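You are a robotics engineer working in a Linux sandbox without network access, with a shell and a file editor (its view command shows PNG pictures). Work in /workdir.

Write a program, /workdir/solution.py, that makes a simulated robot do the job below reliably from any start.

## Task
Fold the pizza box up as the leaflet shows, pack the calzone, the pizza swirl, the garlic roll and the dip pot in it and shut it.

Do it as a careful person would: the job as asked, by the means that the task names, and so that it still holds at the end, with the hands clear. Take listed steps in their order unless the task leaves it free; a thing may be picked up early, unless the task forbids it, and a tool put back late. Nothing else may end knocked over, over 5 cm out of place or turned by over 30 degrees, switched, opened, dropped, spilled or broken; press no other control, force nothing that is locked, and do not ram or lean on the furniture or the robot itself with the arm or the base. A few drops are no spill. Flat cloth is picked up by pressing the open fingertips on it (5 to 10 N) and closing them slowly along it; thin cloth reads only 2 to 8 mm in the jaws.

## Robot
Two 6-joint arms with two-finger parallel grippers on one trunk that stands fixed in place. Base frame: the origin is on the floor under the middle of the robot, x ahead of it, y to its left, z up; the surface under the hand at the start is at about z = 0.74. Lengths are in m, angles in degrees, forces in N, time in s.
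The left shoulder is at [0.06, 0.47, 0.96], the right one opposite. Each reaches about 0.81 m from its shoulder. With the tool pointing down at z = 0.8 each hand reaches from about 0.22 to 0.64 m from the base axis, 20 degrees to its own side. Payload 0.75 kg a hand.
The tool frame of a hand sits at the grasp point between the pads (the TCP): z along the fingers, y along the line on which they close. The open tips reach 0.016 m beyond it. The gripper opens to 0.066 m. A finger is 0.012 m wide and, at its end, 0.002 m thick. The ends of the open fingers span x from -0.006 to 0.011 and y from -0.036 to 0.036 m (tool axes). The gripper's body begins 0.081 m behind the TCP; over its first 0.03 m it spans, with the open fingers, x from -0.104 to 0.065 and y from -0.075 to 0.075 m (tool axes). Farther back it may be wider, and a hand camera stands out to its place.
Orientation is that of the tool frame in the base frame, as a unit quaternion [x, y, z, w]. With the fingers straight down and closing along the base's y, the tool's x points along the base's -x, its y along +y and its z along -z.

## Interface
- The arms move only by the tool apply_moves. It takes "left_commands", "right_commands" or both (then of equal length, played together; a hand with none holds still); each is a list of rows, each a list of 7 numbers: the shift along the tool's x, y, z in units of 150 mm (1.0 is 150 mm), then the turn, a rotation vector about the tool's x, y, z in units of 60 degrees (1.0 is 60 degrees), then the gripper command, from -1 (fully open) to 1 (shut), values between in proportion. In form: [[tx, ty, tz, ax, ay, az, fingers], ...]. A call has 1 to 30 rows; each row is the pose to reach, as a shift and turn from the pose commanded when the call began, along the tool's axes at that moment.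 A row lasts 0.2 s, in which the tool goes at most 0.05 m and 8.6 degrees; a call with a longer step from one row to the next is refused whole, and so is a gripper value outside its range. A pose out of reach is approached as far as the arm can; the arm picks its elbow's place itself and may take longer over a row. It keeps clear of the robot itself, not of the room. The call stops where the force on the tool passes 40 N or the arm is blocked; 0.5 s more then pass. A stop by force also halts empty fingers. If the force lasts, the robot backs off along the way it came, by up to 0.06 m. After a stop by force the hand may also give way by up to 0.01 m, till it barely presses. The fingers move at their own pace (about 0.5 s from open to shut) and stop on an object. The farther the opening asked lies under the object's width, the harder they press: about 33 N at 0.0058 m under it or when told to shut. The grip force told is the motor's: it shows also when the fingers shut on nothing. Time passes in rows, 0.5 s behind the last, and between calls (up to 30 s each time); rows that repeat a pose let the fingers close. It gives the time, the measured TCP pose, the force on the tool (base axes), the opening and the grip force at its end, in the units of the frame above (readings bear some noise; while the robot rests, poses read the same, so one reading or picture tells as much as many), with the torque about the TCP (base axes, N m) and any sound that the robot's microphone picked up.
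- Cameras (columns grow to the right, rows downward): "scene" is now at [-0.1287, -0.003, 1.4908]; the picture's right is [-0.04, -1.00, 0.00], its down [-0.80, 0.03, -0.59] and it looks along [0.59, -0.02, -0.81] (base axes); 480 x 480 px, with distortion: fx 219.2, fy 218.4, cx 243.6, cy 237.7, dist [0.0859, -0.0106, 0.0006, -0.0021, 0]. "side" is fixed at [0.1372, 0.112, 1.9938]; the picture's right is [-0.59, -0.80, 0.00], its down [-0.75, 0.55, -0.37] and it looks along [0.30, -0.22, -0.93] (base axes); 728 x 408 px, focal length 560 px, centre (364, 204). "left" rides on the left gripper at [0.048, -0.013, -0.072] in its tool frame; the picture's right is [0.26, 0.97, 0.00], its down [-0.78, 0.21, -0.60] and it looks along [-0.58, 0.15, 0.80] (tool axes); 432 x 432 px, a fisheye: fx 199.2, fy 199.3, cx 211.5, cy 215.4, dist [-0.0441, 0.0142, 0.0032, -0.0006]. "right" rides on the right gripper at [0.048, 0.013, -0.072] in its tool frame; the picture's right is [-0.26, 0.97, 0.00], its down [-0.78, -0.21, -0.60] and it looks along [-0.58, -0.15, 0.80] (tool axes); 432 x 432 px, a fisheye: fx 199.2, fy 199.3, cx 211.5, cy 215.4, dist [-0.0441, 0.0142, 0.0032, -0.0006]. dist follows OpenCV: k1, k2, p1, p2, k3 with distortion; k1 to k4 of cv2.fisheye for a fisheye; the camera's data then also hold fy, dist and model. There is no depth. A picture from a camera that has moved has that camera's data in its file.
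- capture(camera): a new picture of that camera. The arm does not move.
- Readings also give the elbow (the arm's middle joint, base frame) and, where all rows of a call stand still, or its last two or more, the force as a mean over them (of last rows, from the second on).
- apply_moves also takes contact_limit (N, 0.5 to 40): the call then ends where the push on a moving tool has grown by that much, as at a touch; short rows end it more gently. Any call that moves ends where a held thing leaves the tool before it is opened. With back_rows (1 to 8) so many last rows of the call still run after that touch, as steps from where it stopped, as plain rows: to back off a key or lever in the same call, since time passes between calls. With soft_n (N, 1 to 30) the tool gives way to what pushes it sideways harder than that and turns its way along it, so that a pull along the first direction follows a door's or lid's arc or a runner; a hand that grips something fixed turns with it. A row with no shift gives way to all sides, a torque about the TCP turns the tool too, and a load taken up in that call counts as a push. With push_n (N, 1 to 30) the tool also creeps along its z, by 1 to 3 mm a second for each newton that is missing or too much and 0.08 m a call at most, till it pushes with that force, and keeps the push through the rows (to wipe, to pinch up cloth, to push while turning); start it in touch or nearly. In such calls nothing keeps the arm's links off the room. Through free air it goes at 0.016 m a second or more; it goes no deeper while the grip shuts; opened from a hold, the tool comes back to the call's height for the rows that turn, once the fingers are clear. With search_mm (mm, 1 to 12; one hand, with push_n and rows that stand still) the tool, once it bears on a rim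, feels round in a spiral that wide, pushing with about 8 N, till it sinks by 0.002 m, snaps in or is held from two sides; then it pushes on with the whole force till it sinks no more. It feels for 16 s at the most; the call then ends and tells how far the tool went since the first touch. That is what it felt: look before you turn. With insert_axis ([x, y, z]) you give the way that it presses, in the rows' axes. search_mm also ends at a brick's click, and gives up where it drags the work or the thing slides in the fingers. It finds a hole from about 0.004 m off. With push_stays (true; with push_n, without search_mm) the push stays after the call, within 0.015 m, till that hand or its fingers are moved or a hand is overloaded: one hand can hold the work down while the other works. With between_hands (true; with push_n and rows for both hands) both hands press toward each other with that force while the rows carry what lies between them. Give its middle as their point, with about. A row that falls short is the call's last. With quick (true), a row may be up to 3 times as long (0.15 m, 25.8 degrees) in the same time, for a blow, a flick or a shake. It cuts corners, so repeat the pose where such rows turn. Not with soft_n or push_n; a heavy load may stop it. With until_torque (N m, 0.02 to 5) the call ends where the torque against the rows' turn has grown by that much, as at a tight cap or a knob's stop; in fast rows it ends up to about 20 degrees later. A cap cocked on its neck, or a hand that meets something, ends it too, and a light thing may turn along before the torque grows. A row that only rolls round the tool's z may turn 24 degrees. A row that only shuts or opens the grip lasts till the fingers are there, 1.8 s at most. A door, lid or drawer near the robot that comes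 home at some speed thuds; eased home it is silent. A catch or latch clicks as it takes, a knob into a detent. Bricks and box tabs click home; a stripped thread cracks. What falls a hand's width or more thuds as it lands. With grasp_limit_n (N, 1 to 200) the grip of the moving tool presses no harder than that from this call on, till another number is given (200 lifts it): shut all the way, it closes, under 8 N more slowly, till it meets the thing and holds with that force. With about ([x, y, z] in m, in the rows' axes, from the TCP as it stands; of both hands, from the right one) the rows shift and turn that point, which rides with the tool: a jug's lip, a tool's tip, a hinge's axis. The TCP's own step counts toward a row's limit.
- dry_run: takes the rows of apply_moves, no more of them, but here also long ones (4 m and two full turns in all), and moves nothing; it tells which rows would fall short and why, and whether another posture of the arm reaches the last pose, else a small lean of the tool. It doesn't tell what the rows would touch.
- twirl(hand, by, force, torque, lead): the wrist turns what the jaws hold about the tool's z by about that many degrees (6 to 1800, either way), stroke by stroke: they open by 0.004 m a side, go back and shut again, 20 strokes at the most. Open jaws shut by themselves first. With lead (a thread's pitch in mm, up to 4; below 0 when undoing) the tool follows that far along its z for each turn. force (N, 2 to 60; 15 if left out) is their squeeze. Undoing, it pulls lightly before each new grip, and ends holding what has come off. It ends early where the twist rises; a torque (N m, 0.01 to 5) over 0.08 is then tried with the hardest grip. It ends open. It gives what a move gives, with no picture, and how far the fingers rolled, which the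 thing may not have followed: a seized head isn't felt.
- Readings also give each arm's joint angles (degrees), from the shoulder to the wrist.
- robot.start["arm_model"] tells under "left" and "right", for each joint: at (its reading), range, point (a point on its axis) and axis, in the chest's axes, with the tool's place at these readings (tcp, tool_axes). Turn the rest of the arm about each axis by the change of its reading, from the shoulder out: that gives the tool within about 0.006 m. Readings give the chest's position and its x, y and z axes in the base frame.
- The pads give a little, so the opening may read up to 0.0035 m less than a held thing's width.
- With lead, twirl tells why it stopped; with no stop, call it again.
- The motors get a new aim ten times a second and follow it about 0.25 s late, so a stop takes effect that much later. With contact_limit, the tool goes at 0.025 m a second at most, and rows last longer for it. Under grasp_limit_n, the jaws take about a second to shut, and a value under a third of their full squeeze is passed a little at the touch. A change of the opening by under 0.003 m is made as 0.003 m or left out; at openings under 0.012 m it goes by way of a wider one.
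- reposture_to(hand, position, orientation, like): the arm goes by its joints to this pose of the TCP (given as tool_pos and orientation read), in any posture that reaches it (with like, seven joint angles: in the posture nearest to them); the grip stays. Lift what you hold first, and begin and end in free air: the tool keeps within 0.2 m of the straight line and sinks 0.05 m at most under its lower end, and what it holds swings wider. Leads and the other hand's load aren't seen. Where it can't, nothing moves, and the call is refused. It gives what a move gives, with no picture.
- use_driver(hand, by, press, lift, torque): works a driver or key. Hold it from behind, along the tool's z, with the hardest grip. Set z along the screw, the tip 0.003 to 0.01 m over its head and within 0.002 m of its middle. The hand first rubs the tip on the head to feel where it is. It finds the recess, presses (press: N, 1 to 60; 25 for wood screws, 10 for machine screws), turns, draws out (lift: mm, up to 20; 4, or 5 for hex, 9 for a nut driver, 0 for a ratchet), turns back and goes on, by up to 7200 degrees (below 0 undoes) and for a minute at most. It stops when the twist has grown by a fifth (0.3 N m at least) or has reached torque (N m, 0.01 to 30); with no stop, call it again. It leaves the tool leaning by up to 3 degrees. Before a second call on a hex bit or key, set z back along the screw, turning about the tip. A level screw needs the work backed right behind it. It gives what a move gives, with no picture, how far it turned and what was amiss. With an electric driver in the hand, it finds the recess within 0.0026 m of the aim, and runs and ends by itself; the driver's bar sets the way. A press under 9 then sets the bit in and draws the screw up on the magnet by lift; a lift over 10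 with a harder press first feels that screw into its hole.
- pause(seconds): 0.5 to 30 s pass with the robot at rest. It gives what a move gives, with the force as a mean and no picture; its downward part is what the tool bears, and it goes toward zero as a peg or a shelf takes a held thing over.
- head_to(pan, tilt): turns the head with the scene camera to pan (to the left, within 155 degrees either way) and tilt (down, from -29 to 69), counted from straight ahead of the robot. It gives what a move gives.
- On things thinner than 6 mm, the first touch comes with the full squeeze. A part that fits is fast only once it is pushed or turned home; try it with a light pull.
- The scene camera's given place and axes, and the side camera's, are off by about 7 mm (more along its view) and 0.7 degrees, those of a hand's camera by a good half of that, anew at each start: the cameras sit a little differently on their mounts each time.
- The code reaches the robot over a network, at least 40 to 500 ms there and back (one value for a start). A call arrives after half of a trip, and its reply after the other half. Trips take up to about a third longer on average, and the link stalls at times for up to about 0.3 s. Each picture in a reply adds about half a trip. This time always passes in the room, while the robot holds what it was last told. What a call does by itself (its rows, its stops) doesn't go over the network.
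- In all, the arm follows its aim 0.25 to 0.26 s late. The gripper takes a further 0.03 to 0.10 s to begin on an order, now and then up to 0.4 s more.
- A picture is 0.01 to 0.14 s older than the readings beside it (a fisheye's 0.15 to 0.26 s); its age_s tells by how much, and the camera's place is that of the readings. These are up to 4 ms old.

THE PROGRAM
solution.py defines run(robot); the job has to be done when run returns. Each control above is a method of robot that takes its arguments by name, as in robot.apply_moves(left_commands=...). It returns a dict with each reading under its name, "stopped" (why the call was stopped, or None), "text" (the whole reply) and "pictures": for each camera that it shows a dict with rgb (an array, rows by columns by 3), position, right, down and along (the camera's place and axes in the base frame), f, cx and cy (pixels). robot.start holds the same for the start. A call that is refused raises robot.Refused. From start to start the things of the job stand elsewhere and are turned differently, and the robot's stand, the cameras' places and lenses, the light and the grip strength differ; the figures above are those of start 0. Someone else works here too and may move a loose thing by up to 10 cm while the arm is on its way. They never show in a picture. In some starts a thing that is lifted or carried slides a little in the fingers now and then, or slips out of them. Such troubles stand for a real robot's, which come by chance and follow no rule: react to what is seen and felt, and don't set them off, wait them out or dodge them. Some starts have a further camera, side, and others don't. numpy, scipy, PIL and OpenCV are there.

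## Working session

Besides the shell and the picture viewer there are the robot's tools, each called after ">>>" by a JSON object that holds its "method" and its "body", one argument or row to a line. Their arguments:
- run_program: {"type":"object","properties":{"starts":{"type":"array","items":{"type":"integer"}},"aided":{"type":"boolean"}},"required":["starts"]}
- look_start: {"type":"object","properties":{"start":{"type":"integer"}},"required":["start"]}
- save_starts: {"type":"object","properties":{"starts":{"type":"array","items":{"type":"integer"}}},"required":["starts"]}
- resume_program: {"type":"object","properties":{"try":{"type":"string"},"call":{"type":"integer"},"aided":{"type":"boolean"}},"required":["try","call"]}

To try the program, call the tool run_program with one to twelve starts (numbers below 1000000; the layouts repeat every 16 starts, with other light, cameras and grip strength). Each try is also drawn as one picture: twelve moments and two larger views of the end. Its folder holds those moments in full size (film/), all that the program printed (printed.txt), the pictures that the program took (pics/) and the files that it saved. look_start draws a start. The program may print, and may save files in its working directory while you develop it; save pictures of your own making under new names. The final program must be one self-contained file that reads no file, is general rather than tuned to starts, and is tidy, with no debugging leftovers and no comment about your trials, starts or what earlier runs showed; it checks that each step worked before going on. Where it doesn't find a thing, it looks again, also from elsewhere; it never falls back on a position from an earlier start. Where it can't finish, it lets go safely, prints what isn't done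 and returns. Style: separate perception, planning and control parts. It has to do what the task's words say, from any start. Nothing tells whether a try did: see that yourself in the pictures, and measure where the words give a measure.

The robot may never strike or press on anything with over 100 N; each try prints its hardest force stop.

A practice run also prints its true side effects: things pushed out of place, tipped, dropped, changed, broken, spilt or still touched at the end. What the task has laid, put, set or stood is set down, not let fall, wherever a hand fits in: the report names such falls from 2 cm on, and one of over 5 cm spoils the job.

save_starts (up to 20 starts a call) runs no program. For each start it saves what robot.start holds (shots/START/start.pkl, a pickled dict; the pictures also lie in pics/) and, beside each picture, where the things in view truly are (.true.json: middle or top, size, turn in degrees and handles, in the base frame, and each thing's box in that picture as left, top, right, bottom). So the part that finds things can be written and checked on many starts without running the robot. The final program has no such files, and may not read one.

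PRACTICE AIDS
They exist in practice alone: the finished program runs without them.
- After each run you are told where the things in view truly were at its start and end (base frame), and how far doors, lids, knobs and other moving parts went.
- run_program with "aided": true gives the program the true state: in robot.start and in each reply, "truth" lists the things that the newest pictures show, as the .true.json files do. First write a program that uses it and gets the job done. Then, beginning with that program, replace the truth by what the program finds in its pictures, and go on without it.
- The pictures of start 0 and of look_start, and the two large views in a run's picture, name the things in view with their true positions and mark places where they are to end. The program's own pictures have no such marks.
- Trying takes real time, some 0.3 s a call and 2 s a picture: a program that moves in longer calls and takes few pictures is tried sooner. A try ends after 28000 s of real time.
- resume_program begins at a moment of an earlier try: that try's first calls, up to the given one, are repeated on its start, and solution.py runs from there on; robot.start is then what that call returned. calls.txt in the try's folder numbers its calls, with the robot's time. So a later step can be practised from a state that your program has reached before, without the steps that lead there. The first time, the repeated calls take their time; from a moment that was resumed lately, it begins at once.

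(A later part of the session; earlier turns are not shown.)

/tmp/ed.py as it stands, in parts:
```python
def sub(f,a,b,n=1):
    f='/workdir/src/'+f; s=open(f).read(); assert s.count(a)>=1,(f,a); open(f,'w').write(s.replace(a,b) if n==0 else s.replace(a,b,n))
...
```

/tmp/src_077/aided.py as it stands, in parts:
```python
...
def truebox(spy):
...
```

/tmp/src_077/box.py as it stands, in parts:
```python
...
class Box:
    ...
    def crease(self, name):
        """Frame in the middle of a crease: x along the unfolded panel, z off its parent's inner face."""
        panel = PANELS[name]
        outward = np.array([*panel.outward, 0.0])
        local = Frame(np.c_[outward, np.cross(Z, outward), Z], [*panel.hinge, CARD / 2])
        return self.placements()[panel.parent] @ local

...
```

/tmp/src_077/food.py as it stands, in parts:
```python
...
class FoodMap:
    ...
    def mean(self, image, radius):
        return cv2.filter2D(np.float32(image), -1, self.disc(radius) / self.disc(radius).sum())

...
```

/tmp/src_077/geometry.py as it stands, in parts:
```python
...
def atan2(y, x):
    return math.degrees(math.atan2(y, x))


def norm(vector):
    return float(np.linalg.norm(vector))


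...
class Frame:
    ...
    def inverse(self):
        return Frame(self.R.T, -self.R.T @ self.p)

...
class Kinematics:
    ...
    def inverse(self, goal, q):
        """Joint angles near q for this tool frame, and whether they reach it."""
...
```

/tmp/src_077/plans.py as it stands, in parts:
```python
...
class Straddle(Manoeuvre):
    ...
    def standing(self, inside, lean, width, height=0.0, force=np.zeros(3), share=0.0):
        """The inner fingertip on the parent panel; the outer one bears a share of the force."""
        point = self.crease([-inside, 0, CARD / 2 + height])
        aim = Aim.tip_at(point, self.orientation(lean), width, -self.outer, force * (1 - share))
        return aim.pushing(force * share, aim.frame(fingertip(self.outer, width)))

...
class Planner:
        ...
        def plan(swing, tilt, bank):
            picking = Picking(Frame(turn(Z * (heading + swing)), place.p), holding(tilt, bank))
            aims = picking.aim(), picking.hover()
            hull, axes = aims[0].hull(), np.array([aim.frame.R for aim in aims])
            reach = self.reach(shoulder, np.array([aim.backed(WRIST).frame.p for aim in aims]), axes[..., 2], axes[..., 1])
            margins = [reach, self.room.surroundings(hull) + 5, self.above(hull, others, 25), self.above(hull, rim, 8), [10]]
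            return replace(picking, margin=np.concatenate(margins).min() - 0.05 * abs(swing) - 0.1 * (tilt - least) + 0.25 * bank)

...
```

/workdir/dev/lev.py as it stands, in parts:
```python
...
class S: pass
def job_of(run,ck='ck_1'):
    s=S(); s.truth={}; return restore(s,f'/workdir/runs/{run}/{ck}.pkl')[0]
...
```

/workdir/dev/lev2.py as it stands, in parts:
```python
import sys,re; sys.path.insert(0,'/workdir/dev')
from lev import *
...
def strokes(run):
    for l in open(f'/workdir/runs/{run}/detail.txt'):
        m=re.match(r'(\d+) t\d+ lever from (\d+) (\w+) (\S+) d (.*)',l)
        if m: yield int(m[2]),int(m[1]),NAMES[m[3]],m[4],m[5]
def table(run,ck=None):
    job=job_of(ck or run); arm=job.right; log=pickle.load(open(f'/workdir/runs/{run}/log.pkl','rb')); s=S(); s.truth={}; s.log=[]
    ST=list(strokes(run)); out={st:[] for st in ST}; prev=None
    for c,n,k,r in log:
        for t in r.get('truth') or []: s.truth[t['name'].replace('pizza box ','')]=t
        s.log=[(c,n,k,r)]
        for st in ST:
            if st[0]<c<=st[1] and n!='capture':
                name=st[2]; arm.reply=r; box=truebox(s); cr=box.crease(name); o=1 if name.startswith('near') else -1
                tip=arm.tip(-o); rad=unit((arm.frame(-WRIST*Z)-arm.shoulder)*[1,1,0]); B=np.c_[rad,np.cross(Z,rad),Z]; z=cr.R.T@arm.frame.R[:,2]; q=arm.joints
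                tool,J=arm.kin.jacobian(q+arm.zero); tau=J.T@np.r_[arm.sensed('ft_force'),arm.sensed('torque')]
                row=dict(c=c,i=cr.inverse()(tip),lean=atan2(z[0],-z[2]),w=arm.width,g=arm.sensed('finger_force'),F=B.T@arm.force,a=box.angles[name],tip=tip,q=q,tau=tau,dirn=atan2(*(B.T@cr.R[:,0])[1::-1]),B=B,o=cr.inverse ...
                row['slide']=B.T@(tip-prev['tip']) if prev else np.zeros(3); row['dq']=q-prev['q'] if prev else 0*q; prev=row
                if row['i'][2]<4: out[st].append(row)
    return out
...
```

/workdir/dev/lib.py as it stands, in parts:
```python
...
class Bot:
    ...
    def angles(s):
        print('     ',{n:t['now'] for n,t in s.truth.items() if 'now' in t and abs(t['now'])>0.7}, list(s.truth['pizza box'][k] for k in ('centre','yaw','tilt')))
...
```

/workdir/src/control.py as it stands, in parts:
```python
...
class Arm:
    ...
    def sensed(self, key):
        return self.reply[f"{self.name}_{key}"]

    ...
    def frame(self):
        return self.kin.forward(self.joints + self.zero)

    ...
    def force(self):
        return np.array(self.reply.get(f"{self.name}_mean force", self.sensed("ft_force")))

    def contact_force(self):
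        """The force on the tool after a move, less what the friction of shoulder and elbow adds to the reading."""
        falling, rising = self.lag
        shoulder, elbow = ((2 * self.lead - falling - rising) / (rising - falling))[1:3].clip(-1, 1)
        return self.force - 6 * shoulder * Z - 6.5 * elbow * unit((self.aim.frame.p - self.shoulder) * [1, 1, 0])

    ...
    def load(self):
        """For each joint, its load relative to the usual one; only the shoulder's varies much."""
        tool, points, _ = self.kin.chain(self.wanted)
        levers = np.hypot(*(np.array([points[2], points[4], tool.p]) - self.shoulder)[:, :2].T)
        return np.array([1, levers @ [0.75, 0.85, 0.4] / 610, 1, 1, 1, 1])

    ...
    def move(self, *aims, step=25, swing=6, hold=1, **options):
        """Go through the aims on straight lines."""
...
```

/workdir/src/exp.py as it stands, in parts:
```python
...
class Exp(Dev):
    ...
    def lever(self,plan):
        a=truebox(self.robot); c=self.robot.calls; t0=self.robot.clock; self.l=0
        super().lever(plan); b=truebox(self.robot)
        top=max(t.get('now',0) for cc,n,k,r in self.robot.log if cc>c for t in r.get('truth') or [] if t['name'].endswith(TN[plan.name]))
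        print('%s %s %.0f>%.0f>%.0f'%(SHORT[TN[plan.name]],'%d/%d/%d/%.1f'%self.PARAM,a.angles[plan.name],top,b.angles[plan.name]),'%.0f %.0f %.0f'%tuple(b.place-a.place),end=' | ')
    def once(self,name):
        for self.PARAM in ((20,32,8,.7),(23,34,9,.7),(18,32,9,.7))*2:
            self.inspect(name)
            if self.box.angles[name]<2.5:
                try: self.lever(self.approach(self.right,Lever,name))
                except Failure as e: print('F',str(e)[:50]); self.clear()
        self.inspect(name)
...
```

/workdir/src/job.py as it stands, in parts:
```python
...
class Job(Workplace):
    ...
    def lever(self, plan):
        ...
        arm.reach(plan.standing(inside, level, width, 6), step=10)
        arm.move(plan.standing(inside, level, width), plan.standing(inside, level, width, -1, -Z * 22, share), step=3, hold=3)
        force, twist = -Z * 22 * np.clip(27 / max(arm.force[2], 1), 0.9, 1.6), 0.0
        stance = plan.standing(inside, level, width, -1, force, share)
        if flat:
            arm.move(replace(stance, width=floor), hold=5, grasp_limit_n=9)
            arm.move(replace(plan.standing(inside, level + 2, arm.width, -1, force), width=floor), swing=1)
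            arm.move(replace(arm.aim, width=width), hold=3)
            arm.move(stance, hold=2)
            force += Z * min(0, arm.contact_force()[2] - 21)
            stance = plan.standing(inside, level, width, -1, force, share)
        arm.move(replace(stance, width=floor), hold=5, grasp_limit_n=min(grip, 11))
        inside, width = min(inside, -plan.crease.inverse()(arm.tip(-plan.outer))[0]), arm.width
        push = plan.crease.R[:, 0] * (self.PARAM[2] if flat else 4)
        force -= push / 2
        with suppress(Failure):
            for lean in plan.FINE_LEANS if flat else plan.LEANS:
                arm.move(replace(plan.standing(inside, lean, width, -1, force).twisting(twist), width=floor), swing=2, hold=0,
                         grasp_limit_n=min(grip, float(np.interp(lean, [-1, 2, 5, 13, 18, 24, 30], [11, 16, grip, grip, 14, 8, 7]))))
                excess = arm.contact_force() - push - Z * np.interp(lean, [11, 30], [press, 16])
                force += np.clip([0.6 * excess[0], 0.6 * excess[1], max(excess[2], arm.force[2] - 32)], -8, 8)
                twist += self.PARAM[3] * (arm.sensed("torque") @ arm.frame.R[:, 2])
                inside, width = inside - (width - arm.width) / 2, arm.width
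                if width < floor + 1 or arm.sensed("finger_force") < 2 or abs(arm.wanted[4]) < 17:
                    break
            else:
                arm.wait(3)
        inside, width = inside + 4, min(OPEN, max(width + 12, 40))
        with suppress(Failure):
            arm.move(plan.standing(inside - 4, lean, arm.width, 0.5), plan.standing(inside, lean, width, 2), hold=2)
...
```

```bash
cd /workdir; cat > dev/lev4.py <<'E'
import sys,glob; sys.path.insert(0,'/workdir/dev')
from lev2 import *
for run in sorted(r.split('/')[-1] for a in sys.argv[1:] for r in glob.glob('/workdir/runs/'+a+'*')):
    job=job_of(run); arm=job.right; log=pickle.load(open(f'/workdir/runs/{run}/log.pkl','rb')); s=S(); s.truth={}; s.log=[]
    ST=list(strokes(run)); out={st:[] for st in ST}
    for c,n,k,r in log:
        for t in r.get('truth') or []: s.truth[t['name'].replace('pizza box ','')]=t
        s.log=[(c,n,k,r)]
        for st in ST:
            if st[0]<c<=st[1] and n!='capture':
                name=st[2]; arm.reply=r; box=truebox(s); cr=box.crease(name); o=1 if name.startswith('near') else -1
                tip=arm.tip(-o); T=cr.R.T@arm.frame.R; z=T[:,2]; y=T[:,1]*o
                if cr.inverse()(tip)[2]<4: out[st].append(dict(a=box.angles[name],g=arm.sensed('finger_force'),w=arm.width,lean=atan2(z[0],-z[2]),slant=atan2(z[1],-z[2]),yaw=atan2(y[1],y[0]),F=cr.R.T@arm.force,tz=arm.sensed('torque')@arm.frame.R[:,2],p=box.place,stop=r['stopped']))
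    for st,R in out.items():
        op=[k for k,r in enumerate(R[:7]) if r['g']<1.5]
        if not op: continue
        stop=any(r['stop'] and 'force' in r['stop'] for r in R); R=R[op[-1]+1:]; H=[]
        for r in R:
            if r['g']<3 or r['a']>17.5: break
            H.append(r)
        if len(H)<3: continue
        L=PANELS[st[2]].length; i=H[0]['w']*cos(H[0]['lean'])-L
        def z(r): return -( -i+r['w']*cos(r['lean']))*sin(r['a'])+(1.5+r['w']*sin(r['lean']))*cos(r['a'])
        e=H[-1]; m=lambda k:np.mean([r[k] for r in H[-3:]],0)
        print('%-8s %-6s %-8s%s i%2.0f z%4.1f dz%4.1f dw%4.1f g%2.0f slant%3.0f>%3.0f yaw%3.0f>%3.0f'%(run[4:],st[2][:6],st[3],'S' if stop else ' ',i,z(H[1]),z(e)-z(H[1]),e['w']-H[0]['w'],m('g'),H[0]['slant'],e['slant'],H[0]['yaw'],e['yaw']),'F%4.0f%4.0f%4.0f'%tuple(m('F')),'tz%5.2f'%m('tz'),'mv %.0f %.0f %.1f'%tuple(e['p']-H[0]['p']))
E
python dev/lev4.py 078 077
```

```text
start13  far si 0>13>0    i10 z-2.4 dz 1.4 dw-0.6 g15 slant -1>  0 yaw  0>  1 F  13   4  26 tz-0.26 mv -3 0 -0.3
start13  far si 0>21>4    i14 z-2.0 dz-0.2 dw-1.0 g19 slant -1>  0 yaw  1>  1 F  13   5  26 tz-0.03 mv 0 0 0.0
start13  near s 0>5>0     i-5 z-1.8 dz 1.3 dw-1.4 g 5 slant  1>  1 yaw -0> -0 F  12   6  24 tz 0.04 mv 2 -1 0.6
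start13  near s 0>13>0    i11 z-1.9 dz 1.1 dw-1.0 g19 slant -0>  0 yaw -1> -0 F  11   5  27 tz 0.17 mv 3 1 0.9
start13  near s 0>14>0    i12 z-1.3 dz 0.8 dw-1.0 g19 slant -0> -0 yaw -1> -2 F  11   5  29 tz-0.12 mv 3 1 0.9
start13  near s 0>13>0    i12 z-0.3 dz-0.0 dw-0.7 g12 slant  0>  0 yaw -1> -1 F  11   5  25 tz 0.06 mv 1 0 0.0
start13  far wi 0>30>12 S i21 z-2.3 dz 0.0 dw-1.0 g14 slant -0> -0 yaw  1>  1 F  14   1  26 tz-0.09 mv -5 -1 1.0
start13  flap   0>10>0    i21 z-1.7 dz 3.7 dw-1.0 g14 slant  0>  1 yaw  1>  2 F   4  -1  26 tz-0.05 mv 0 0 0.0
start13  flap   0>30>11   i20 z-1.8 dz 0.2 dw-1.4 g18 slant  0>  0 yaw  1>  1 F   7  -4  28 tz 0.10 mv 4 2 -1.0
start14  far si 0>13>0    i10 z-1.6 dz 0.8 dw-1.1 g15 slant  2>  4 yaw  1>  0 F  10   6  27 tz-0.23 mv -1 1 0.4
start14  far si 0>10>1    i14 z-2.1 dz 3.3 dw-1.4 g19 slant -1> -0 yaw  0>  3 F   9   6  26 tz-0.08 mv -5 1 0.0
start14  far si 1>28>9    i16 z-2.1 dz-0.1 dw-1.1 g19 slant -1>  1 yaw  1>  1 F  11   6  28 tz 0.01 mv 0 1 0.1
start14  near s 0>13>0    i13 z-1.1 dz-0.0 dw-0.7 g16 slant  1> -0 yaw -3> -3 F   8  -5  27 tz 0.33 mv 1 0 0.3
start14  near s 0>33>13   i13 z-1.3 dz 1.0 dw-3.3 g19 slant  1>  1 yaw -3> -3 F   9   6  30 tz 0.09 mv 8 -9 1.6
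start14  far wi 0>15>1    i20 z-2.2 dz 1.4 dw-1.1 g15 slant -1> -1 yaw -0>  0 F  12   5  27 tz-0.32 mv -7 4 -0.0
start14  far wi 1>40>18   i19 z-3.4 dz 0.4 dw-1.0 g18 slant -0> -0 yaw  1>  2 F  11   5  26 tz 0.07 mv -5 1 0.4
start14  flap   0>37>16   i11 z-1.4 dz 1.6 dw-7.6 g16 slant  0> -0 yaw  0> -0 F  13  -4  27 tz-0.15 mv 3 5 0.0
start4   far si 0>9>0     i14 z-2.2 dz 1.6 dw-2.2 g14 slant -1> -1 yaw  0>  1 F  12   5  27 tz-0.28 mv -8 0 0.3
start4   far si 0>13>0    i14 z-2.0 dz 1.6 dw-1.1 g17 slant -1> -0 yaw  1>  2 F  12   5  26 tz 0.01 mv -1 1 0.2
start4   far si 0>17>2    i13 z-2.3 dz-0.1 dw-1.1 g16 slant -1> -0 yaw  1>  1 F  12   5  29 tz 0.08 mv -3 0 -0.1
start4   far si 2>19>4    i14 z-4.9 dz 2.1 dw-1.9 g12 slant -1>  1 yaw  1>  1 F  12   5  26 tz-0.33 mv -6 5 -2.3
start4   near s 0>9>0     i14 z-1.7 dz 1.7 dw-0.8 g14 slant -0>  1 yaw -2> -1 F   9   5  26 tz 0.18 mv 5 0 1.0
start4   near s 0>12>0    i13 z-1.4 dz 1.4 dw-1.9 g16 slant -0>  0 yaw -1> -2 F   9   6  26 tz-0.11 mv 4 1 1.6
start4   near s 0>13>0    i13 z-1.6 dz 1.2 dw-1.1 g17 slant -0>  0 yaw -2> -1 F  11   5  29 tz 0.22 mv 8 1 1.9
start4   near s 0>12>0    i 9 z-2.1 dz 1.7 dw-3.0 g11 slant -0>  0 yaw -1> -2 F   9   6  26 tz-0.07 mv 8 0 2.0
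start4   far wi 0>10>1    i20 z-1.6 dz 1.1 dw-0.7 g14 slant  0> -0 yaw  1>  1 F  15   2  23 tz-0.25 mv -8 0 1.0
start4   far wi 1>12>0    i19 z-2.2 dz 1.5 dw-1.2 g17 slant -0> -0 yaw  0>  1 F  14   3  26 tz 0.20 mv -4 1 0.0
start4   far wi 0>14>1    i20 z-2.3 dz 0.3 dw-1.1 g17 slant  0> -0 yaw  0>  1 F  16   2  28 tz 0.14 mv -2 1 0.0
start4   far wi 1>19>4    i21 z-2.8 dz 0.3 dw-1.1 g11 slant  0> -0 yaw  1>  0 F  15   2  25 tz 0.12 mv -6 0 1.0
start4   flap   0>28>10   i21 z-1.9 dz 0.5 dw-1.1 g14 slant -0>  1 yaw  1>  3 F   8  -7  31 tz 0.10 mv 8 3 -2.0
start10  far si 0>18>4    i 6 z-2.3 dz 0.1 dw-1.3 g19 slant -0> -0 yaw -1> -1 F  15   3  26 tz 0.05 mv -2 0 0.0
start10  far wi 0>9>1     i17 z-0.2 dz 1.1 dw-8.6 g19 slant  0> -0 yaw  0> -0 F  16  -3  28 tz 0.15 mv -15 -5 3.0
start10  far wi 1>18>4    i18 z-2.0 dz 0.4 dw-1.3 g16 slant  1>  1 yaw -1> -2 F  14  -4  27 tz-0.31 mv -17 -6 2.1
start10  flap   -0>47>23S i20 z-2.0 dz 0.4 dw-1.6 g18 slant -0> -0 yaw -1>  0 F  11   5  26 tz-0.14 mv -5 4 0.0
start13  far si 0>14>0    i14 z-2.2 dz 1.3 dw-1.3 g18 slant -0>  0 yaw  1>  1 F  13   5  26 tz 0.09 mv -1 0 -0.3
start13  far si 0>14>0    i11 z-2.7 dz 2.2 dw-2.0 g19 slant -1> -0 yaw  1>  3 F  14   5  27 tz 0.07 mv -6 0 0.0
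start13  far si 0>16>2    i14 z-2.9 dz 2.1 dw-1.7 g16 slant -1>  0 yaw  1>  1 F  15   5  26 tz-0.25 mv -3 1 -0.6
start13  far si 2>42>20   i12 z-4.7 dz-0.0 dw-0.6 g18 slant -1> -0 yaw  0>  1 F  14   5  26 tz-0.11 mv 0 0 0.0
start13  near s 0>12>0  S i12 z-1.7 dz 1.3 dw-2.1 g19 slant  0> -0 yaw -1> -1 F  12   6  31 tz-0.18 mv 6 3 2.8
start13  near s 0>39>17   i13 z-2.1 dz 0.1 dw-1.1 g18 slant -0>  0 yaw -1> -1 F  13   6  32 tz-0.03 mv 1 0 -0.0
start13  far wi 0>10>1    i20 z-2.2 dz 1.5 dw-1.0 g16 slant  0>  0 yaw  0>  0 F  15   1  25 tz-0.28 mv 0 1 -0.0
start13  far wi 1>10>1    i18 z-1.8 dz 0.2 dw-1.0 g18 slant -0> -0 yaw  1>  1 F  16   1  26 tz-0.31 mv -7 -2 1.0
start13  far wi 1>18>3    i21 z-1.8 dz 0.1 dw-1.0 g16 slant -0> -0 yaw  0>  1 F  16   2  25 tz 0.07 mv -1 -1 0.0
start13  flap   0>18>3  S i20 z-2.0 dz 0.1 dw-1.4 g18 slant -0> -0 yaw  1>  1 F   9  -8  27 tz-0.01 mv 0 0 0.0
start14  far si 0>9>0   S i12 z-1.1 dz 0.3 dw-1.8 g18 slant -1>  1 yaw  1>  0 F  12   7  26 tz-0.37 mv -4 2 1.1
start14  far si 0>11>0  S i14 z-1.4 dz 0.4 dw-0.7 g19 slant -1>  0 yaw  0>  1 F  13   6  28 tz-0.41 mv -2 5 -1.1
start14  far si 0>22>6    i12 z-1.3 dz-0.4 dw-1.5 g16 slant -1>  1 yaw  1>  1 F  13   7  26 tz-0.18 mv 0 1 0.3
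start14  near s 0>10>0  S i14 z-1.5 dz 0.2 dw-1.1 g19 slant  0>  0 yaw -2> -2 F   9  -2  26 tz 0.09 mv 9 -4 3.0
start14  near s 0>11>0  S i14 z-1.3 dz 0.2 dw-0.7 g19 slant -0> -0 yaw -2> -2 F  10   5  32 tz 0.20 mv 1 0 0.0
start14  near s 0>17>1    i13 z-0.9 dz 1.2 dw-3.3 g16 slant -0> -0 yaw -2> -2 F  11   8  33 tz-0.06 mv 15 -4 2.0
start14  near s 1>35>15   i13 z-3.1 dz-0.0 dw-1.0 g18 slant  0>  0 yaw -2> -2 F   9   8  31 tz-0.17 mv 2 0 0.7
start14  far wi 0>15>1    i21 z-2.4 dz 2.0 dw-1.8 g19 slant -0>  0 yaw  0> -0 F  14   3  27 tz-0.27 mv -4 2 0.3
start14  far wi 1>19>4    i20 z-3.2 dz 0.6 dw-1.4 g18 slant -0>  0 yaw  0>  1 F  14   3  29 tz-0.38 mv -2 4 -1.7
start14  flap   0>48>24   i20 z-1.8 dz 0.3 dw-1.1 g18 slant  0>  0 yaw  1>  1 F  13  -5  31 tz-0.16 mv 2 0 0.0
start4   far si 0>9>0     i14 z-1.9 dz 0.8 dw-0.8 g17 slant -1> -0 yaw  1>  2 F  12   6  25 tz 0.11 mv -1 2 -0.7
start4   far si 0>14>1    i14 z-1.8 dz 1.5 dw-2.2 g20 slant -1>  1 yaw  1>  0 F  14   5  28 tz-0.26 mv -5 3 -1.0
start4   far si 1>27>8    i13 z-3.2 dz 0.3 dw-1.5 g16 slant -1> -0 yaw  1>  1 F  13   4  27 tz-0.26 mv -11 5 -2.3
start4   near s 0>14>2    i14 z-1.6 dz 1.1 dw-1.1 g17 slant -1> -0 yaw -2> -0 F  11   7  33 tz 0.13 mv 2 0 0.0
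start4   near s 2>38>17   i13 z-3.8 dz 0.6 dw-2.9 g17 slant -0>  0 yaw -1> -1 F  12   7  32 tz 0.13 mv 5 1 1.7
start4   far wi 0>17>3    i19 z-2.3 dz 0.2 dw-1.5 g17 slant  0>  0 yaw  1>  0 F  15   2  25 tz-0.22 mv 0 1 0.0
start4   flap   0>17>3  S i 8 z-1.8 dz 1.9 dw-1.9 g16 slant  0>  1 yaw  0>  2 F  10  -7  32 tz 0.08 mv 7 7 0.0
```

```bash
cd /workdir; cat > /tmp/e2.py <<'E'
exec(open('/tmp/ed.py').read())
sub('job.py','''            arm.move(stance, hold=2)
            force += Z * min(0, arm.contact_force()[2] - 21)
            stance = plan.standing(inside, level, width, -1, force, share)
        arm.move(replace(stance, width=floor), hold=5, grasp_limit_n=min(grip, 11))
''','''            level, share = level - self.PARAM[3], self.PARAM[4]
            arm.move(plan.standing(inside, level, width, -1, force, share), hold=2)
            force += Z * min(0, arm.contact_force()[2] - 23)
            stance = plan.standing(inside, level, width, -1, force, share)
        arm.move(replace(stance, width=floor), hold=6, grasp_limit_n=9)
''')
sub('job.py','twist += self.PARAM[3] * (','twist += 0.7 * (')
sub('job.py','max(excess[2], arm.force[2] - 32)','max(excess[2], norm(arm.force) - 33)')
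sub('exp.py','((20,32,8,.7),(23,34,9,.7),(18,32,9,.7))*2','((19,32,6,.7,.7),(19,32,6,1.5,.9))*3')
sub('exp.py',"'%d/%d/%d/%.1f'%self.PARAM","'%.1f'%self.PARAM[3]")
sub('exp.py',"'%.0f %.0f %.0f'%tuple(b.place-a.place),","")
E
python /tmp/e2.py
```

```text
(no output)
```

>>> {"method": "run_program", "body": {
  "starts": [4,13,14],
  "aided": true
}}

```text
start 4: the program ran to its end; ended at 944 s after 554 calls; force stops 1, the hardest at 40 N; side effects: none; picture: runs/079_start4/film.png
truly, at the start (base frame, m): pizza box middle [0.343, -0.15, 0.741], turned 168.0 degrees; calzone middle [0.36, 0.154, 0.762], turned -87.0 degrees; pizza box inside top [0.342, -0.152, 0.743], turned 168.0 degrees; pizza swirl middle [0.44, 0.15, 0.76], turned -53.0 degrees; garlic roll middle [0.52, 0.145, 0.762], turned -93.0 degrees; dip pot middle [0.598, 0.141, 0.762], turned -83.0 degrees; cooling board middle [0.48, 0.147, 0.745], turned -93.0 degrees; pizza box inner wall middle [0.38, 0.021, 0.741], turned to 0.0 degrees (shut 90.0, open 0.0); folded class t-shirt middle [0.426, 0.373, 0.791], turned -90.0 degrees; pizza box wall top middle [0.374, -0.006, 0.741], turned to -0.0 degrees (shut 90.0, open 0.0); folded class t-shirt middle [0.428, 0.38, 0.771], turned -89.0 degrees; folded class t-shirt middle [0.416, 0.374, 0.75], turned -91.0 degrees; pizza box front wall middle [0.368, -0.032, 0.741], turned to -0.0 degrees (shut 90.0, open 0.0); pizza box right front ear middle [0.256, -0.006, 0.741], turned to -0.0 degrees (shut 90.0, open 0.0); pizza box right side middle [0.23, -0.126, 0.741], turned to 0.0 degrees (shut 90.0, open 0.0); pizza box left front ear middle [0.482, -0.055, 0.741], turned to -0.0 degrees (shut 90.0, open 0.0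)
truly, at the end (base frame, m): pizza box middle [0.411, -0.184, 0.742], turned 163.0 degrees; calzone middle [0.36, 0.154, 0.762], turned -87.0 degrees; pizza box inside top [0.41, -0.186, 0.743], turned 163.0 degrees; pizza swirl middle [0.44, 0.15, 0.76], turned -53.0 degrees; garlic roll middle [0.52, 0.145, 0.762], turned -93.0 degrees; dip pot middle [0.598, 0.141, 0.762], turned -83.0 degrees; folded class t-shirt middle [0.426, 0.373, 0.791], turned -90.0 degrees; pizza box lid flap middle [0.307, -0.516, 0.742], turned to 0.5 degrees (shut 90.0, open 0.0); folded class t-shirt middle [0.428, 0.38, 0.771], turned -89.0 degrees; pizza box lid middle [0.34, -0.41, 0.741], turned to 0.0 degrees (shut 90.0, open 0.0); pizza box left lid wing middle [0.44, -0.444, 0.744], turned to 7.5 degrees (shut 90.0, open 0.0); folded class t-shirt middle [0.416, 0.374, 0.75], turned -91.0 degrees; pizza box right lid wing middle [0.238, -0.381, 0.742], turned to 0.3 degrees (shut 90.0, open 0.0); pizza box back wall middle [0.374, -0.299, 0.742], turned to -0.0 degrees (shut 90.0, open 0.0); pizza box left back ear middle [0.485, -0.333, 0.742], turned to 0.4 degrees (shut 90.0, open 0.0); pizza box right back ear middle [0.264, -0.264, 0.742], turned to 0.3 degrees (shut 90.0, open 0.0)
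truly, parts that move: pizza box inner wall turns from 90 (shut) to 0 (open) degrees: 0 at the start, 0 to 0 on the way, -0 at the end; pizza box wall top turns from 90 (shut) to 0 (open) degrees: -0 at the start, -0 to -0 on the way, 0 at the end; pizza box front wall turns from 90 (shut) to 0 (open) degrees: -0 at the start, -0 to 0.2 on the way, 0 at the end; pizza box right front ear turns from 90 (shut) to 0 (open) degrees: -0 at the start, -0 to 0.3 on the way, 0.2 at the end; pizza box right side turns from 90 (shut) to 0 (open) degrees: 0 at the start, 0 to 11.7 on the way, 0.2 at the end; pizza box left front ear turns from 90 (shut) to 0 (open) degrees: -0 at the start, -0 to 0.3 on the way, 0.2 at the end; pizza box right back ear turns from 90 (shut) to 0 (open) degrees: 0 at the start, 0 to 0.4 on the way, 0.3 at the end; pizza box back wall turns from 90 (shut) to 0 (open) degrees: -0 at the start, -0.3 to 0.2 on the way, -0 at the end
fS 0.7 0>10>0 | fS 1.5 0>4>0 | fS 0.7 0>8>0 | fS 1.5 0>4>0 | fS 0.7 0>8>0 | fS 1.5 0>4>0 | nS 0.7 0>7>0 | nS 1.5 0>3>0 | nS 0.7 0>8>0 | nS 1.5 0>4>0 | nS 0.7 0>12>0 | nS 1.5 0>4>0 | fW 0.7 0>12>0 | fW 1.5 0>12>0 | fW 0.7 0>26>8 | FL 0.7 0>3>0 | F the right arm stopped in row 3 (right hand): the f
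FL 0.7 1>12>0 | FL 1.5 0>12>0 | FL 0.7 0>12>0 | FL 1.5 0>12>0 | 554 t944 END flap  | fW=8 box 411 -184 742 yaw -17 tilt 0
wall 517

start 13: the program ran to its end; ended at 967 s after 639 calls; force stops 1, the hardest at 40 N; side effects: none; picture: runs/079_start13/film.png
truly, at the start (base frame, m): pizza box middle [0.322, -0.173, 0.741], turned 175.0 degrees; calzone middle [0.228, 0.151, 0.762], turned -81.0 degrees; pizza box inside top [0.322, -0.175, 0.743], turned 175.0 degrees; pizza swirl middle [0.307, 0.155, 0.76], turned -47.0 degrees; garlic roll middle [0.387, 0.16, 0.762], turned -87.0 degrees; dip pot middle [0.465, 0.165, 0.762], turned -77.0 degrees; cooling board middle [0.347, 0.158, 0.745], turned -87.0 degrees; folded class t-shirt middle [0.376, 0.373, 0.791], turned -90.0 degrees; pizza box front wall middle [0.333, -0.053, 0.741], turned to -0.0 degrees (shut 90.0, open 0.0); pizza box wall top middle [0.336, -0.025, 0.741], turned to -0.0 degrees (shut 90.0, open 0.0); folded class t-shirt middle [0.378, 0.38, 0.771], turned -89.0 degrees; pizza box inner wall middle [0.338, 0.001, 0.741], turned to 0.0 degrees (shut 90.0, open 0.0); pizza box left side middle [0.437, -0.184, 0.741], turned to 0.0 degrees (shut 90.0, open 0.0); pizza box right side middle [0.207, -0.162, 0.741], turned to 0.0 degrees (shut 90.0, open 0.0); folded class t-shirt middle [0.366, 0.374, 0.75], turned -91.0 degrees; pizza box left front ear middle [0.448, -0.062, 0.741], turned to -0.0 degrees (shut 90.0, open 0.0)
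truly, at the end (base frame, m): pizza box middle [0.348, -0.114, 0.742], turned 176.0 degrees; calzone middle [0.228, 0.152, 0.762], turned -81.0 degrees; pizza box inside top [0.348, -0.116, 0.743], turned 176.0 degrees; pizza swirl middle [0.307, 0.156, 0.76], turned -47.0 degrees; garlic roll middle [0.387, 0.161, 0.762], turned -87.0 degrees; dip pot middle [0.465, 0.165, 0.762], turned -77.0 degrees; folded class t-shirt middle [0.376, 0.373, 0.791], turned -90.0 degrees; folded class t-shirt middle [0.378, 0.38, 0.771], turned -89.0 degrees; pizza box lid flap middle [0.324, -0.461, 0.742], turned to 0.0 degrees (shut 90.0, open 0.0); folded class t-shirt middle [0.366, 0.374, 0.75], turned -91.0 degrees; pizza box lid middle [0.332, -0.35, 0.741], turned to 0.0 degrees (shut 90.0, open 0.0); pizza box left lid wing middle [0.437, -0.361, 0.742], turned to 1.8 degrees (shut 90.0, open 0.0); pizza box right lid wing middle [0.226, -0.346, 0.742], turned to 0.5 degrees (shut 90.0, open 0.0); pizza box back wall middle [0.34, -0.235, 0.742], turned to -0.0 degrees (shut 90.0, open 0.0); pizza box left back ear middle [0.455, -0.242, 0.742], turned to 0.3 degrees (shut 90.0, open 0.0); pizza box right back ear middle [0.225, -0.226, 0.742], turned to 0.3 degrees (shut 90.0, open 0.0)
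truly, parts that move: pizza box front wall turns from 90 (shut) to 0 (open) degrees: -0 at the start, -0 to 0.2 on the way, 0 at the end; pizza box wall top turns from 90 (shut) to 0 (open) degrees: -0 at the start, -0 to -0 on the way, 0 at the end; pizza box inner wall turns from 90 (shut) to 0 (open) degrees: 0 at the start, 0 to 0 on the way, 0 at the end; pizza box left side turns from 90 (shut) to 0 (open) degrees: 0 at the start, 0 to 12.8 on the way, 0.4 at the end; pizza box right side turns from 90 (shut) to 0 (open) degrees: 0 at the start, 0 to 10.6 on the way, 0.4 at the end; pizza box left front ear turns from 90 (shut) to 0 (open) degrees: -0 at the start, -0 to 0.9 on the way, 0.3 at the end; pizza box right front ear turns from 90 (shut) to 0 (open) degrees: -0 at the start, -0 to 0.2 on the way, 0.1 at the end; pizza box lid flap turns from 90 (shut) to 0 (open) degrees: 0 at the start, -0.1 to 11.8 on the way, 0 at the end
fS 0.7 0>13>0 | fS 1.5 0>4>0 | fS 0.7 0>9>0 | fS 1.5 0>4>0 | fS 0.7 0>9>0 | fS 1.5 0>4>0 | nS 0.7 0>7>0 | nS 1.5 0>4>0 | nS 0.7 0>10>0 | nS 1.5 0>3>0 | nS 0.7 0>11>0 | nS 1.5 0>4>0 | fW 0.7 0>12>0 | fW 1.5 0>11>1 | fW 0.7 1>15>1 | fW 1.5 1>13>1 | fW 0.7 1>14>1 | fW 1.5 1>15>2 | FL 0.7 0>11>0 | FL 1.5 0>9>-0 | FL 0.7 -0>3>0 | FL 1.5 0>10>1 | FL 0.7 1>12>0 | FL 1.5 0>1>0 | 639 t967 END flap  | fW=2 box 348 -114 742 yaw -4 tilt 0
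wall 553

start 14: the program ran to its end; ended at 480 s after 341 calls; force stops 1, the hardest at 40 N; side effects: none; picture: runs/079_start14/film.png
truly, at the start (base frame, m): pizza box middle [0.445, -0.104, 0.741], turned 144.0 degrees; calzone middle [0.39, 0.231, 0.762], turned -84.0 degrees; pizza box inside top [0.444, -0.105, 0.743], turned 144.0 degrees; pizza swirl middle [0.47, 0.231, 0.76], turned -50.0 degrees; garlic roll middle [0.55, 0.231, 0.762], turned -90.0 degrees; dip pot middle [0.628, 0.231, 0.762], turned -80.0 degrees; pizza box right side middle [0.351, -0.037, 0.741], turned to 0.0 degrees (shut 90.0, open 0.0); pizza box right back ear middle [0.282, -0.134, 0.741], turned to 0.0 degrees (shut 90.0, open 0.0); pizza box back wall middle [0.375, -0.202, 0.741], turned to -0.0 degrees (shut 90.0, open 0.0); pizza box right front ear middle [0.423, 0.063, 0.741], turned to -0.0 degrees (shut 90.0, open 0.0); pizza box right lid wing middle [0.22, -0.237, 0.741], turned to 0.0 degrees (shut 90.0, open 0.0); pizza box front wall middle [0.516, -0.006, 0.741], turned to -0.0 degrees (shut 90.0, open 0.0); pizza box lid middle [0.308, -0.296, 0.741], turned to -0.0 degrees (shut 90.0, open 0.0); pizza box left side middle [0.539, -0.171, 0.741], turned to 0.0 degrees (shut 90.0, open 0.0); pizza box left back ear middle [0.469, -0.269, 0.741], turned to 0.0 degrees (shut 90.0, open 0.0); pizza box wall top middle [0.532, 0.016, 0.741], turned to -0.0 degrees (shut 90.0, open 0.0)
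truly, at the end (base frame, m): pizza box middle [0.518, -0.094, 0.741], turned 145.0 degrees; calzone middle [0.39, 0.231, 0.762], turned -84.0 degrees; pizza box inside top [0.517, -0.095, 0.743], turned 145.0 degrees; pizza swirl middle [0.47, 0.231, 0.76], turned -50.0 degrees; garlic roll middle [0.55, 0.231, 0.762], turned -90.0 degrees; dip pot middle [0.628, 0.231, 0.762], turned -80.0 degrees; pizza box lid flap middle [0.318, -0.378, 0.744], turned to 7.9 degrees (shut 90.0, open 0.0); folded class t-shirt middle [0.526, 0.423, 0.791], turned -90.0 degrees; folded class t-shirt middle [0.528, 0.43, 0.771], turned -89.0 degrees; folded class t-shirt middle [0.516, 0.424, 0.75], turned -91.0 degrees; pizza box left lid wing middle [0.466, -0.351, 0.743], turned to 5.7 degrees (shut 90.0, open 0.0); pizza box lid middle [0.382, -0.287, 0.742], turned to -0.0 degrees (shut 90.0, open 0.0); pizza box right lid wing middle [0.293, -0.229, 0.742], turned to 0.1 degrees (shut 90.0, open 0.0); pizza box left back ear middle [0.543, -0.259, 0.743], turned to 0.1 degrees (shut 90.0, open 0.0); cooling board middle [0.51, 0.231, 0.745], turned -90.0 degrees; pizza box back wall middle [0.448, -0.193, 0.742], turned to 0.0 degrees (shut 90.0, open 0.0)
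truly, parts that move: pizza box right side turns from 90 (shut) to 0 (open) degrees: 0 at the start, 0 to 27.5 on the way, 10 at the end; pizza box right back ear turns from 90 (shut) to 0 (open) degrees: 0 at the start, 0 to 0.1 on the way, 0.1 at the end; pizza box back wall turns from 90 (shut) to 0 (open) degrees: -0 at the start, -0.2 to 0.3 on the way, 0 at the end; pizza box right front ear turns from 90 (shut) to 0 (open) degrees: -0 at the start, -0.1 to 0.1 on the way, -0.1 at the end; pizza box right lid wing turns from 90 (shut) to 0 (open) degrees: 0 at the start, 0 to 0.1 on the way, 0.1 at the end; pizza box front wall turns from 90 (shut) to 0 (open) degrees: -0 at the start, -0 to 0.4 on the way, 0.2 at the end; pizza box lid turns from 90 (shut) to 0 (open) degrees: -0 at the start, -0.3 to 0.1 on the way, -0 at the end; pizza box left side turns from 90 (shut) to 0 (open) degrees: 0 at the start, 0 to 20.7 on the way, 3.9 at the end
fS 0.7 0>16>0 | fS 1.5 0>5>0 | fS 0.7 0>21>3 | nS 0.7 0>11>0 | nS 1.5 0>4>0 | nS 0.7 0>28>10 | fW 0.7 0>14>0 | fW 1.5 0>16>2 | fW 0.7 2>23>6 | FL 0.7 0>26>8 | 341 t480 END flap  | nS=10 fS=4 FL=8 fW=6 box 518 -94 741 yaw -35 tilt 0
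wall 278
```

```bash
cd /workdir; python dev/lev4.py 079
```

```text
start13  far si 0>13>0    i-0 z-2.3 dz 1.4 dw-1.3 g18 slant  0>  1 yaw -0> -0 F  13   5  25 tz-0.27 mv 0 0 0.0
start13  far si 0>4>0     i-5 z-0.6 dz 0.2 dw-1.7 g 5 slant  1> -0 yaw -0>  0 F   6   2  20 tz-0.14 mv -1 1 0.0
start13  far si 0>9>0     i 5 z-2.1 dz 1.7 dw-1.4 g18 slant  0>  0 yaw -0>  0 F  12   4  26 tz-0.25 mv 0 0 0.0
start13  far si 0>9>0     i 5 z-2.2 dz 1.6 dw-1.4 g18 slant  0>  0 yaw -0>  1 F  12   5  25 tz-0.27 mv -1 0 -0.6
start13  far si 0>4>0     i-3 z-0.8 dz 0.2 dw-2.4 g 6 slant  1>  0 yaw -1>  0 F   7   3  21 tz-0.16 mv 0 0 -0.5
start13  near s 0>7>0     i 4 z-1.4 dz 1.6 dw-6.5 g16 slant -0> -0 yaw  0> -1 F  10   7  32 tz-0.07 mv 0 -1 0.0
start13  near s 0>4>0     i-0 z-0.6 dz 0.4 dw-5.4 g 8 slant  0>  0 yaw  1>  0 F   7   3  19 tz 0.04 mv 2 0 0.4
start13  near s 0>10>0    i 1 z-2.1 dz 2.3 dw-3.1 g15 slant  0>  0 yaw  0> -1 F  10   6  31 tz-0.05 mv 0 -1 0.3
start13  near s 0>3>0     i-0 z 0.9 dz 0.6 dw-6.4 g 5 slant  0>  0 yaw  1>  1 F   6   3  19 tz 0.00 mv 1 -1 0.0
start13  near s 0>11>0    i 1 z-2.1 dz 2.5 dw-3.7 g17 slant  0>  0 yaw  0> -1 F   9   6  32 tz-0.08 mv 1 0 0.3
start13  far wi 0>12>0    i11 z-2.3 dz 1.5 dw-1.4 g18 slant  0>  0 yaw  0>  1 F  14   3  25 tz 0.14 mv -1 0 0.0
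start13  far wi 0>11>1    i 6 z-1.7 dz 2.3 dw-5.4 g19 slant  0> -0 yaw  1>  3 F  14   3  25 tz 0.08 mv 0 0 0.0
start13  far wi 1>15>1    i13 z-1.8 dz 0.9 dw-1.4 g19 slant  0> -0 yaw  0>  1 F  14   2  25 tz 0.05 mv 0 1 -0.0
start13  far wi 1>13>1    i 6 z-2.5 dz 2.0 dw-3.7 g18 slant  1>  0 yaw -0> -1 F  14   1  25 tz-0.27 mv 1 0 0.0
start13  far wi 1>14>1    i15 z-2.5 dz 2.4 dw-4.4 g19 slant  0>  0 yaw  1>  2 F  14   2  25 tz-0.25 mv 3 1 -1.0
start13  far wi 1>15>2    i 5 z-2.8 dz 2.4 dw-2.7 g18 slant  0> -0 yaw  1>  3 F  13   3  25 tz 0.10 mv 0 0 0.0
start13  flap   0>11>0  S i 8 z-1.9 dz 1.6 dw-3.1 g18 slant  0> -0 yaw -1>  1 F   7  -5  30 tz-0.29 mv 2 1 -1.0
start13  flap   0>9>-0    i 1 z-1.0 dz 1.0 dw-3.4 g16 slant  0> -0 yaw -2> -1 F   7  -6  30 tz-0.20 mv 2 2 -1.0
start13  flap   -0>3>0    i11 z-0.2 dz 0.6 dw-15.0 g 8 slant  0> -0 yaw -0>  1 F   3   3  12 tz-0.05 mv 1 2 0.0
start13  flap   0>10>1    i 2 z-1.5 dz 1.6 dw-5.1 g16 slant  0>  0 yaw -2>  0 F   8  -8  33 tz-0.19 mv 1 0 -1.0
start13  flap   1>12>0    i12 z-1.8 dz 1.5 dw-3.8 g17 slant  0>  1 yaw  0> -0 F   9  -7  30 tz-0.23 mv 3 0 0.0
start14  far si 0>16>0    i-1 z-1.0 dz 0.4 dw-2.2 g16 slant  0>  1 yaw -1>  0 F   9   6  26 tz-0.29 mv 1 0 0.0
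start14  far si 0>21>3    i-0 z-2.5 dz 1.7 dw-3.3 g17 slant  4>  5 yaw -1> -2 F  10   8  26 tz-0.29 mv 1 1 -0.4
start14  near s 0>11>0  S i 0 z-1.8 dz 0.3 dw-1.0 g19 slant  0> -0 yaw -0> -2 F   7  -1  26 tz-0.10 mv 4 1 1.1
start14  near s 0>28>10   i 1 z-1.9 dz 0.9 dw-1.1 g16 slant -0>  1 yaw -1> -2 F   8   7  31 tz 0.19 mv 4 -2 1.1
start14  far wi 0>14>0    i 7 z-1.9 dz 2.1 dw-4.3 g18 slant  1>  0 yaw -2> -1 F  10   6  26 tz 0.04 mv 0 0 0.1
start14  far wi 0>16>2    i 2 z-2.5 dz 2.3 dw-2.9 g18 slant  1>  0 yaw -2>  0 F  10   6  26 tz 0.04 mv 3 0 -1.3
start14  far wi 2>23>6    i11 z-3.5 dz 2.1 dw-4.4 g18 slant  1> -0 yaw -2> -0 F  11   6  26 tz-0.34 mv 6 0 -2.1
start14  flap   0>26>8    i 8 z-1.2 dz 1.3 dw-6.2 g18 slant -1>  0 yaw -1> -0 F  12  -5  32 tz 0.11 mv 0 0 0.0
start4   far si 0>10>0    i 4 z-2.1 dz 1.6 dw-1.1 g16 slant  0>  0 yaw  0>  1 F  11   7  26 tz 0.12 mv -3 4 -1.6
start4   far si 0>8>0     i 8 z-1.9 dz 1.6 dw-3.3 g16 slant  0>  0 yaw  0>  2 F  10   6  26 tz 0.07 mv 1 1 -1.2
start4   far si 0>8>0     i 6 z-1.9 dz 1.7 dw-2.6 g17 slant  0>  0 yaw  0> -1 F  11   5  26 tz-0.26 mv -2 2 -1.0
start4   near s 0>7>0     i-4 z-1.1 dz 0.4 dw-0.4 g12 slant  0>  1 yaw  0>  1 F   9   6  32 tz 0.14 mv 3 -2 1.0
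start4   near s 0>8>0     i-3 z-1.1 dz 0.3 dw-0.4 g15 slant -0>  0 yaw  0>  1 F   9   6  32 tz 0.15 mv 0 0 0.1
start4   near s 0>12>0    i-3 z-1.2 dz 0.1 dw-0.8 g11 slant -0>  1 yaw -0>  0 F   9   6  32 tz 0.08 mv 2 -3 0.3
start4   far wi 0>12>0    i15 z-2.1 dz 1.9 dw-3.0 g17 slant  1>  0 yaw -0>  1 F  13   3  25 tz 0.09 mv 1 0 0.0
start4   far wi 0>12>0    i 8 z-2.0 dz 2.3 dw-4.1 g17 slant  1>  0 yaw -1>  1 F  13   3  26 tz 0.14 mv 0 0 -1.0
start4   far wi 0>26>8    i14 z-2.1 dz 0.3 dw-2.5 g17 slant  0>  0 yaw  0> -0 F  13   2  26 tz-0.09 mv 1 0 0.0
start4   flap   0>3>0     i 6 z 0.7 dz 1.1 dw-12.6 g 6 slant  0>  0 yaw -0> -0 F   6  -3  13 tz-0.11 mv 0 1 0.0
start4   flap   1>12>0    i23 z 1.1 dz 2.1 dw-8.9 g16 slant  0>  1 yaw -0> -1 F   7  -8  34 tz 0.21 mv 4 0 -1.0
start4   flap   0>12>0    i12 z 0.3 dz 2.6 dw-7.8 g17 slant  0>  1 yaw -1> -1 F   8  -7  33 tz-0.23 mv 5 -1 -1.0
start4   flap   0>12>0    i17 z-1.9 dz 1.1 dw-1.1 g16 slant -0>  1 yaw  1>  3 F   7  -8  28 tz 0.11 mv 0 0 0.0
start4   flap   0>12>0    i10 z-0.1 dz 1.5 dw-7.7 g17 slant  0>  1 yaw  1>  2 F   9  -8  33 tz-0.12 mv -1 -1 -1.0
```

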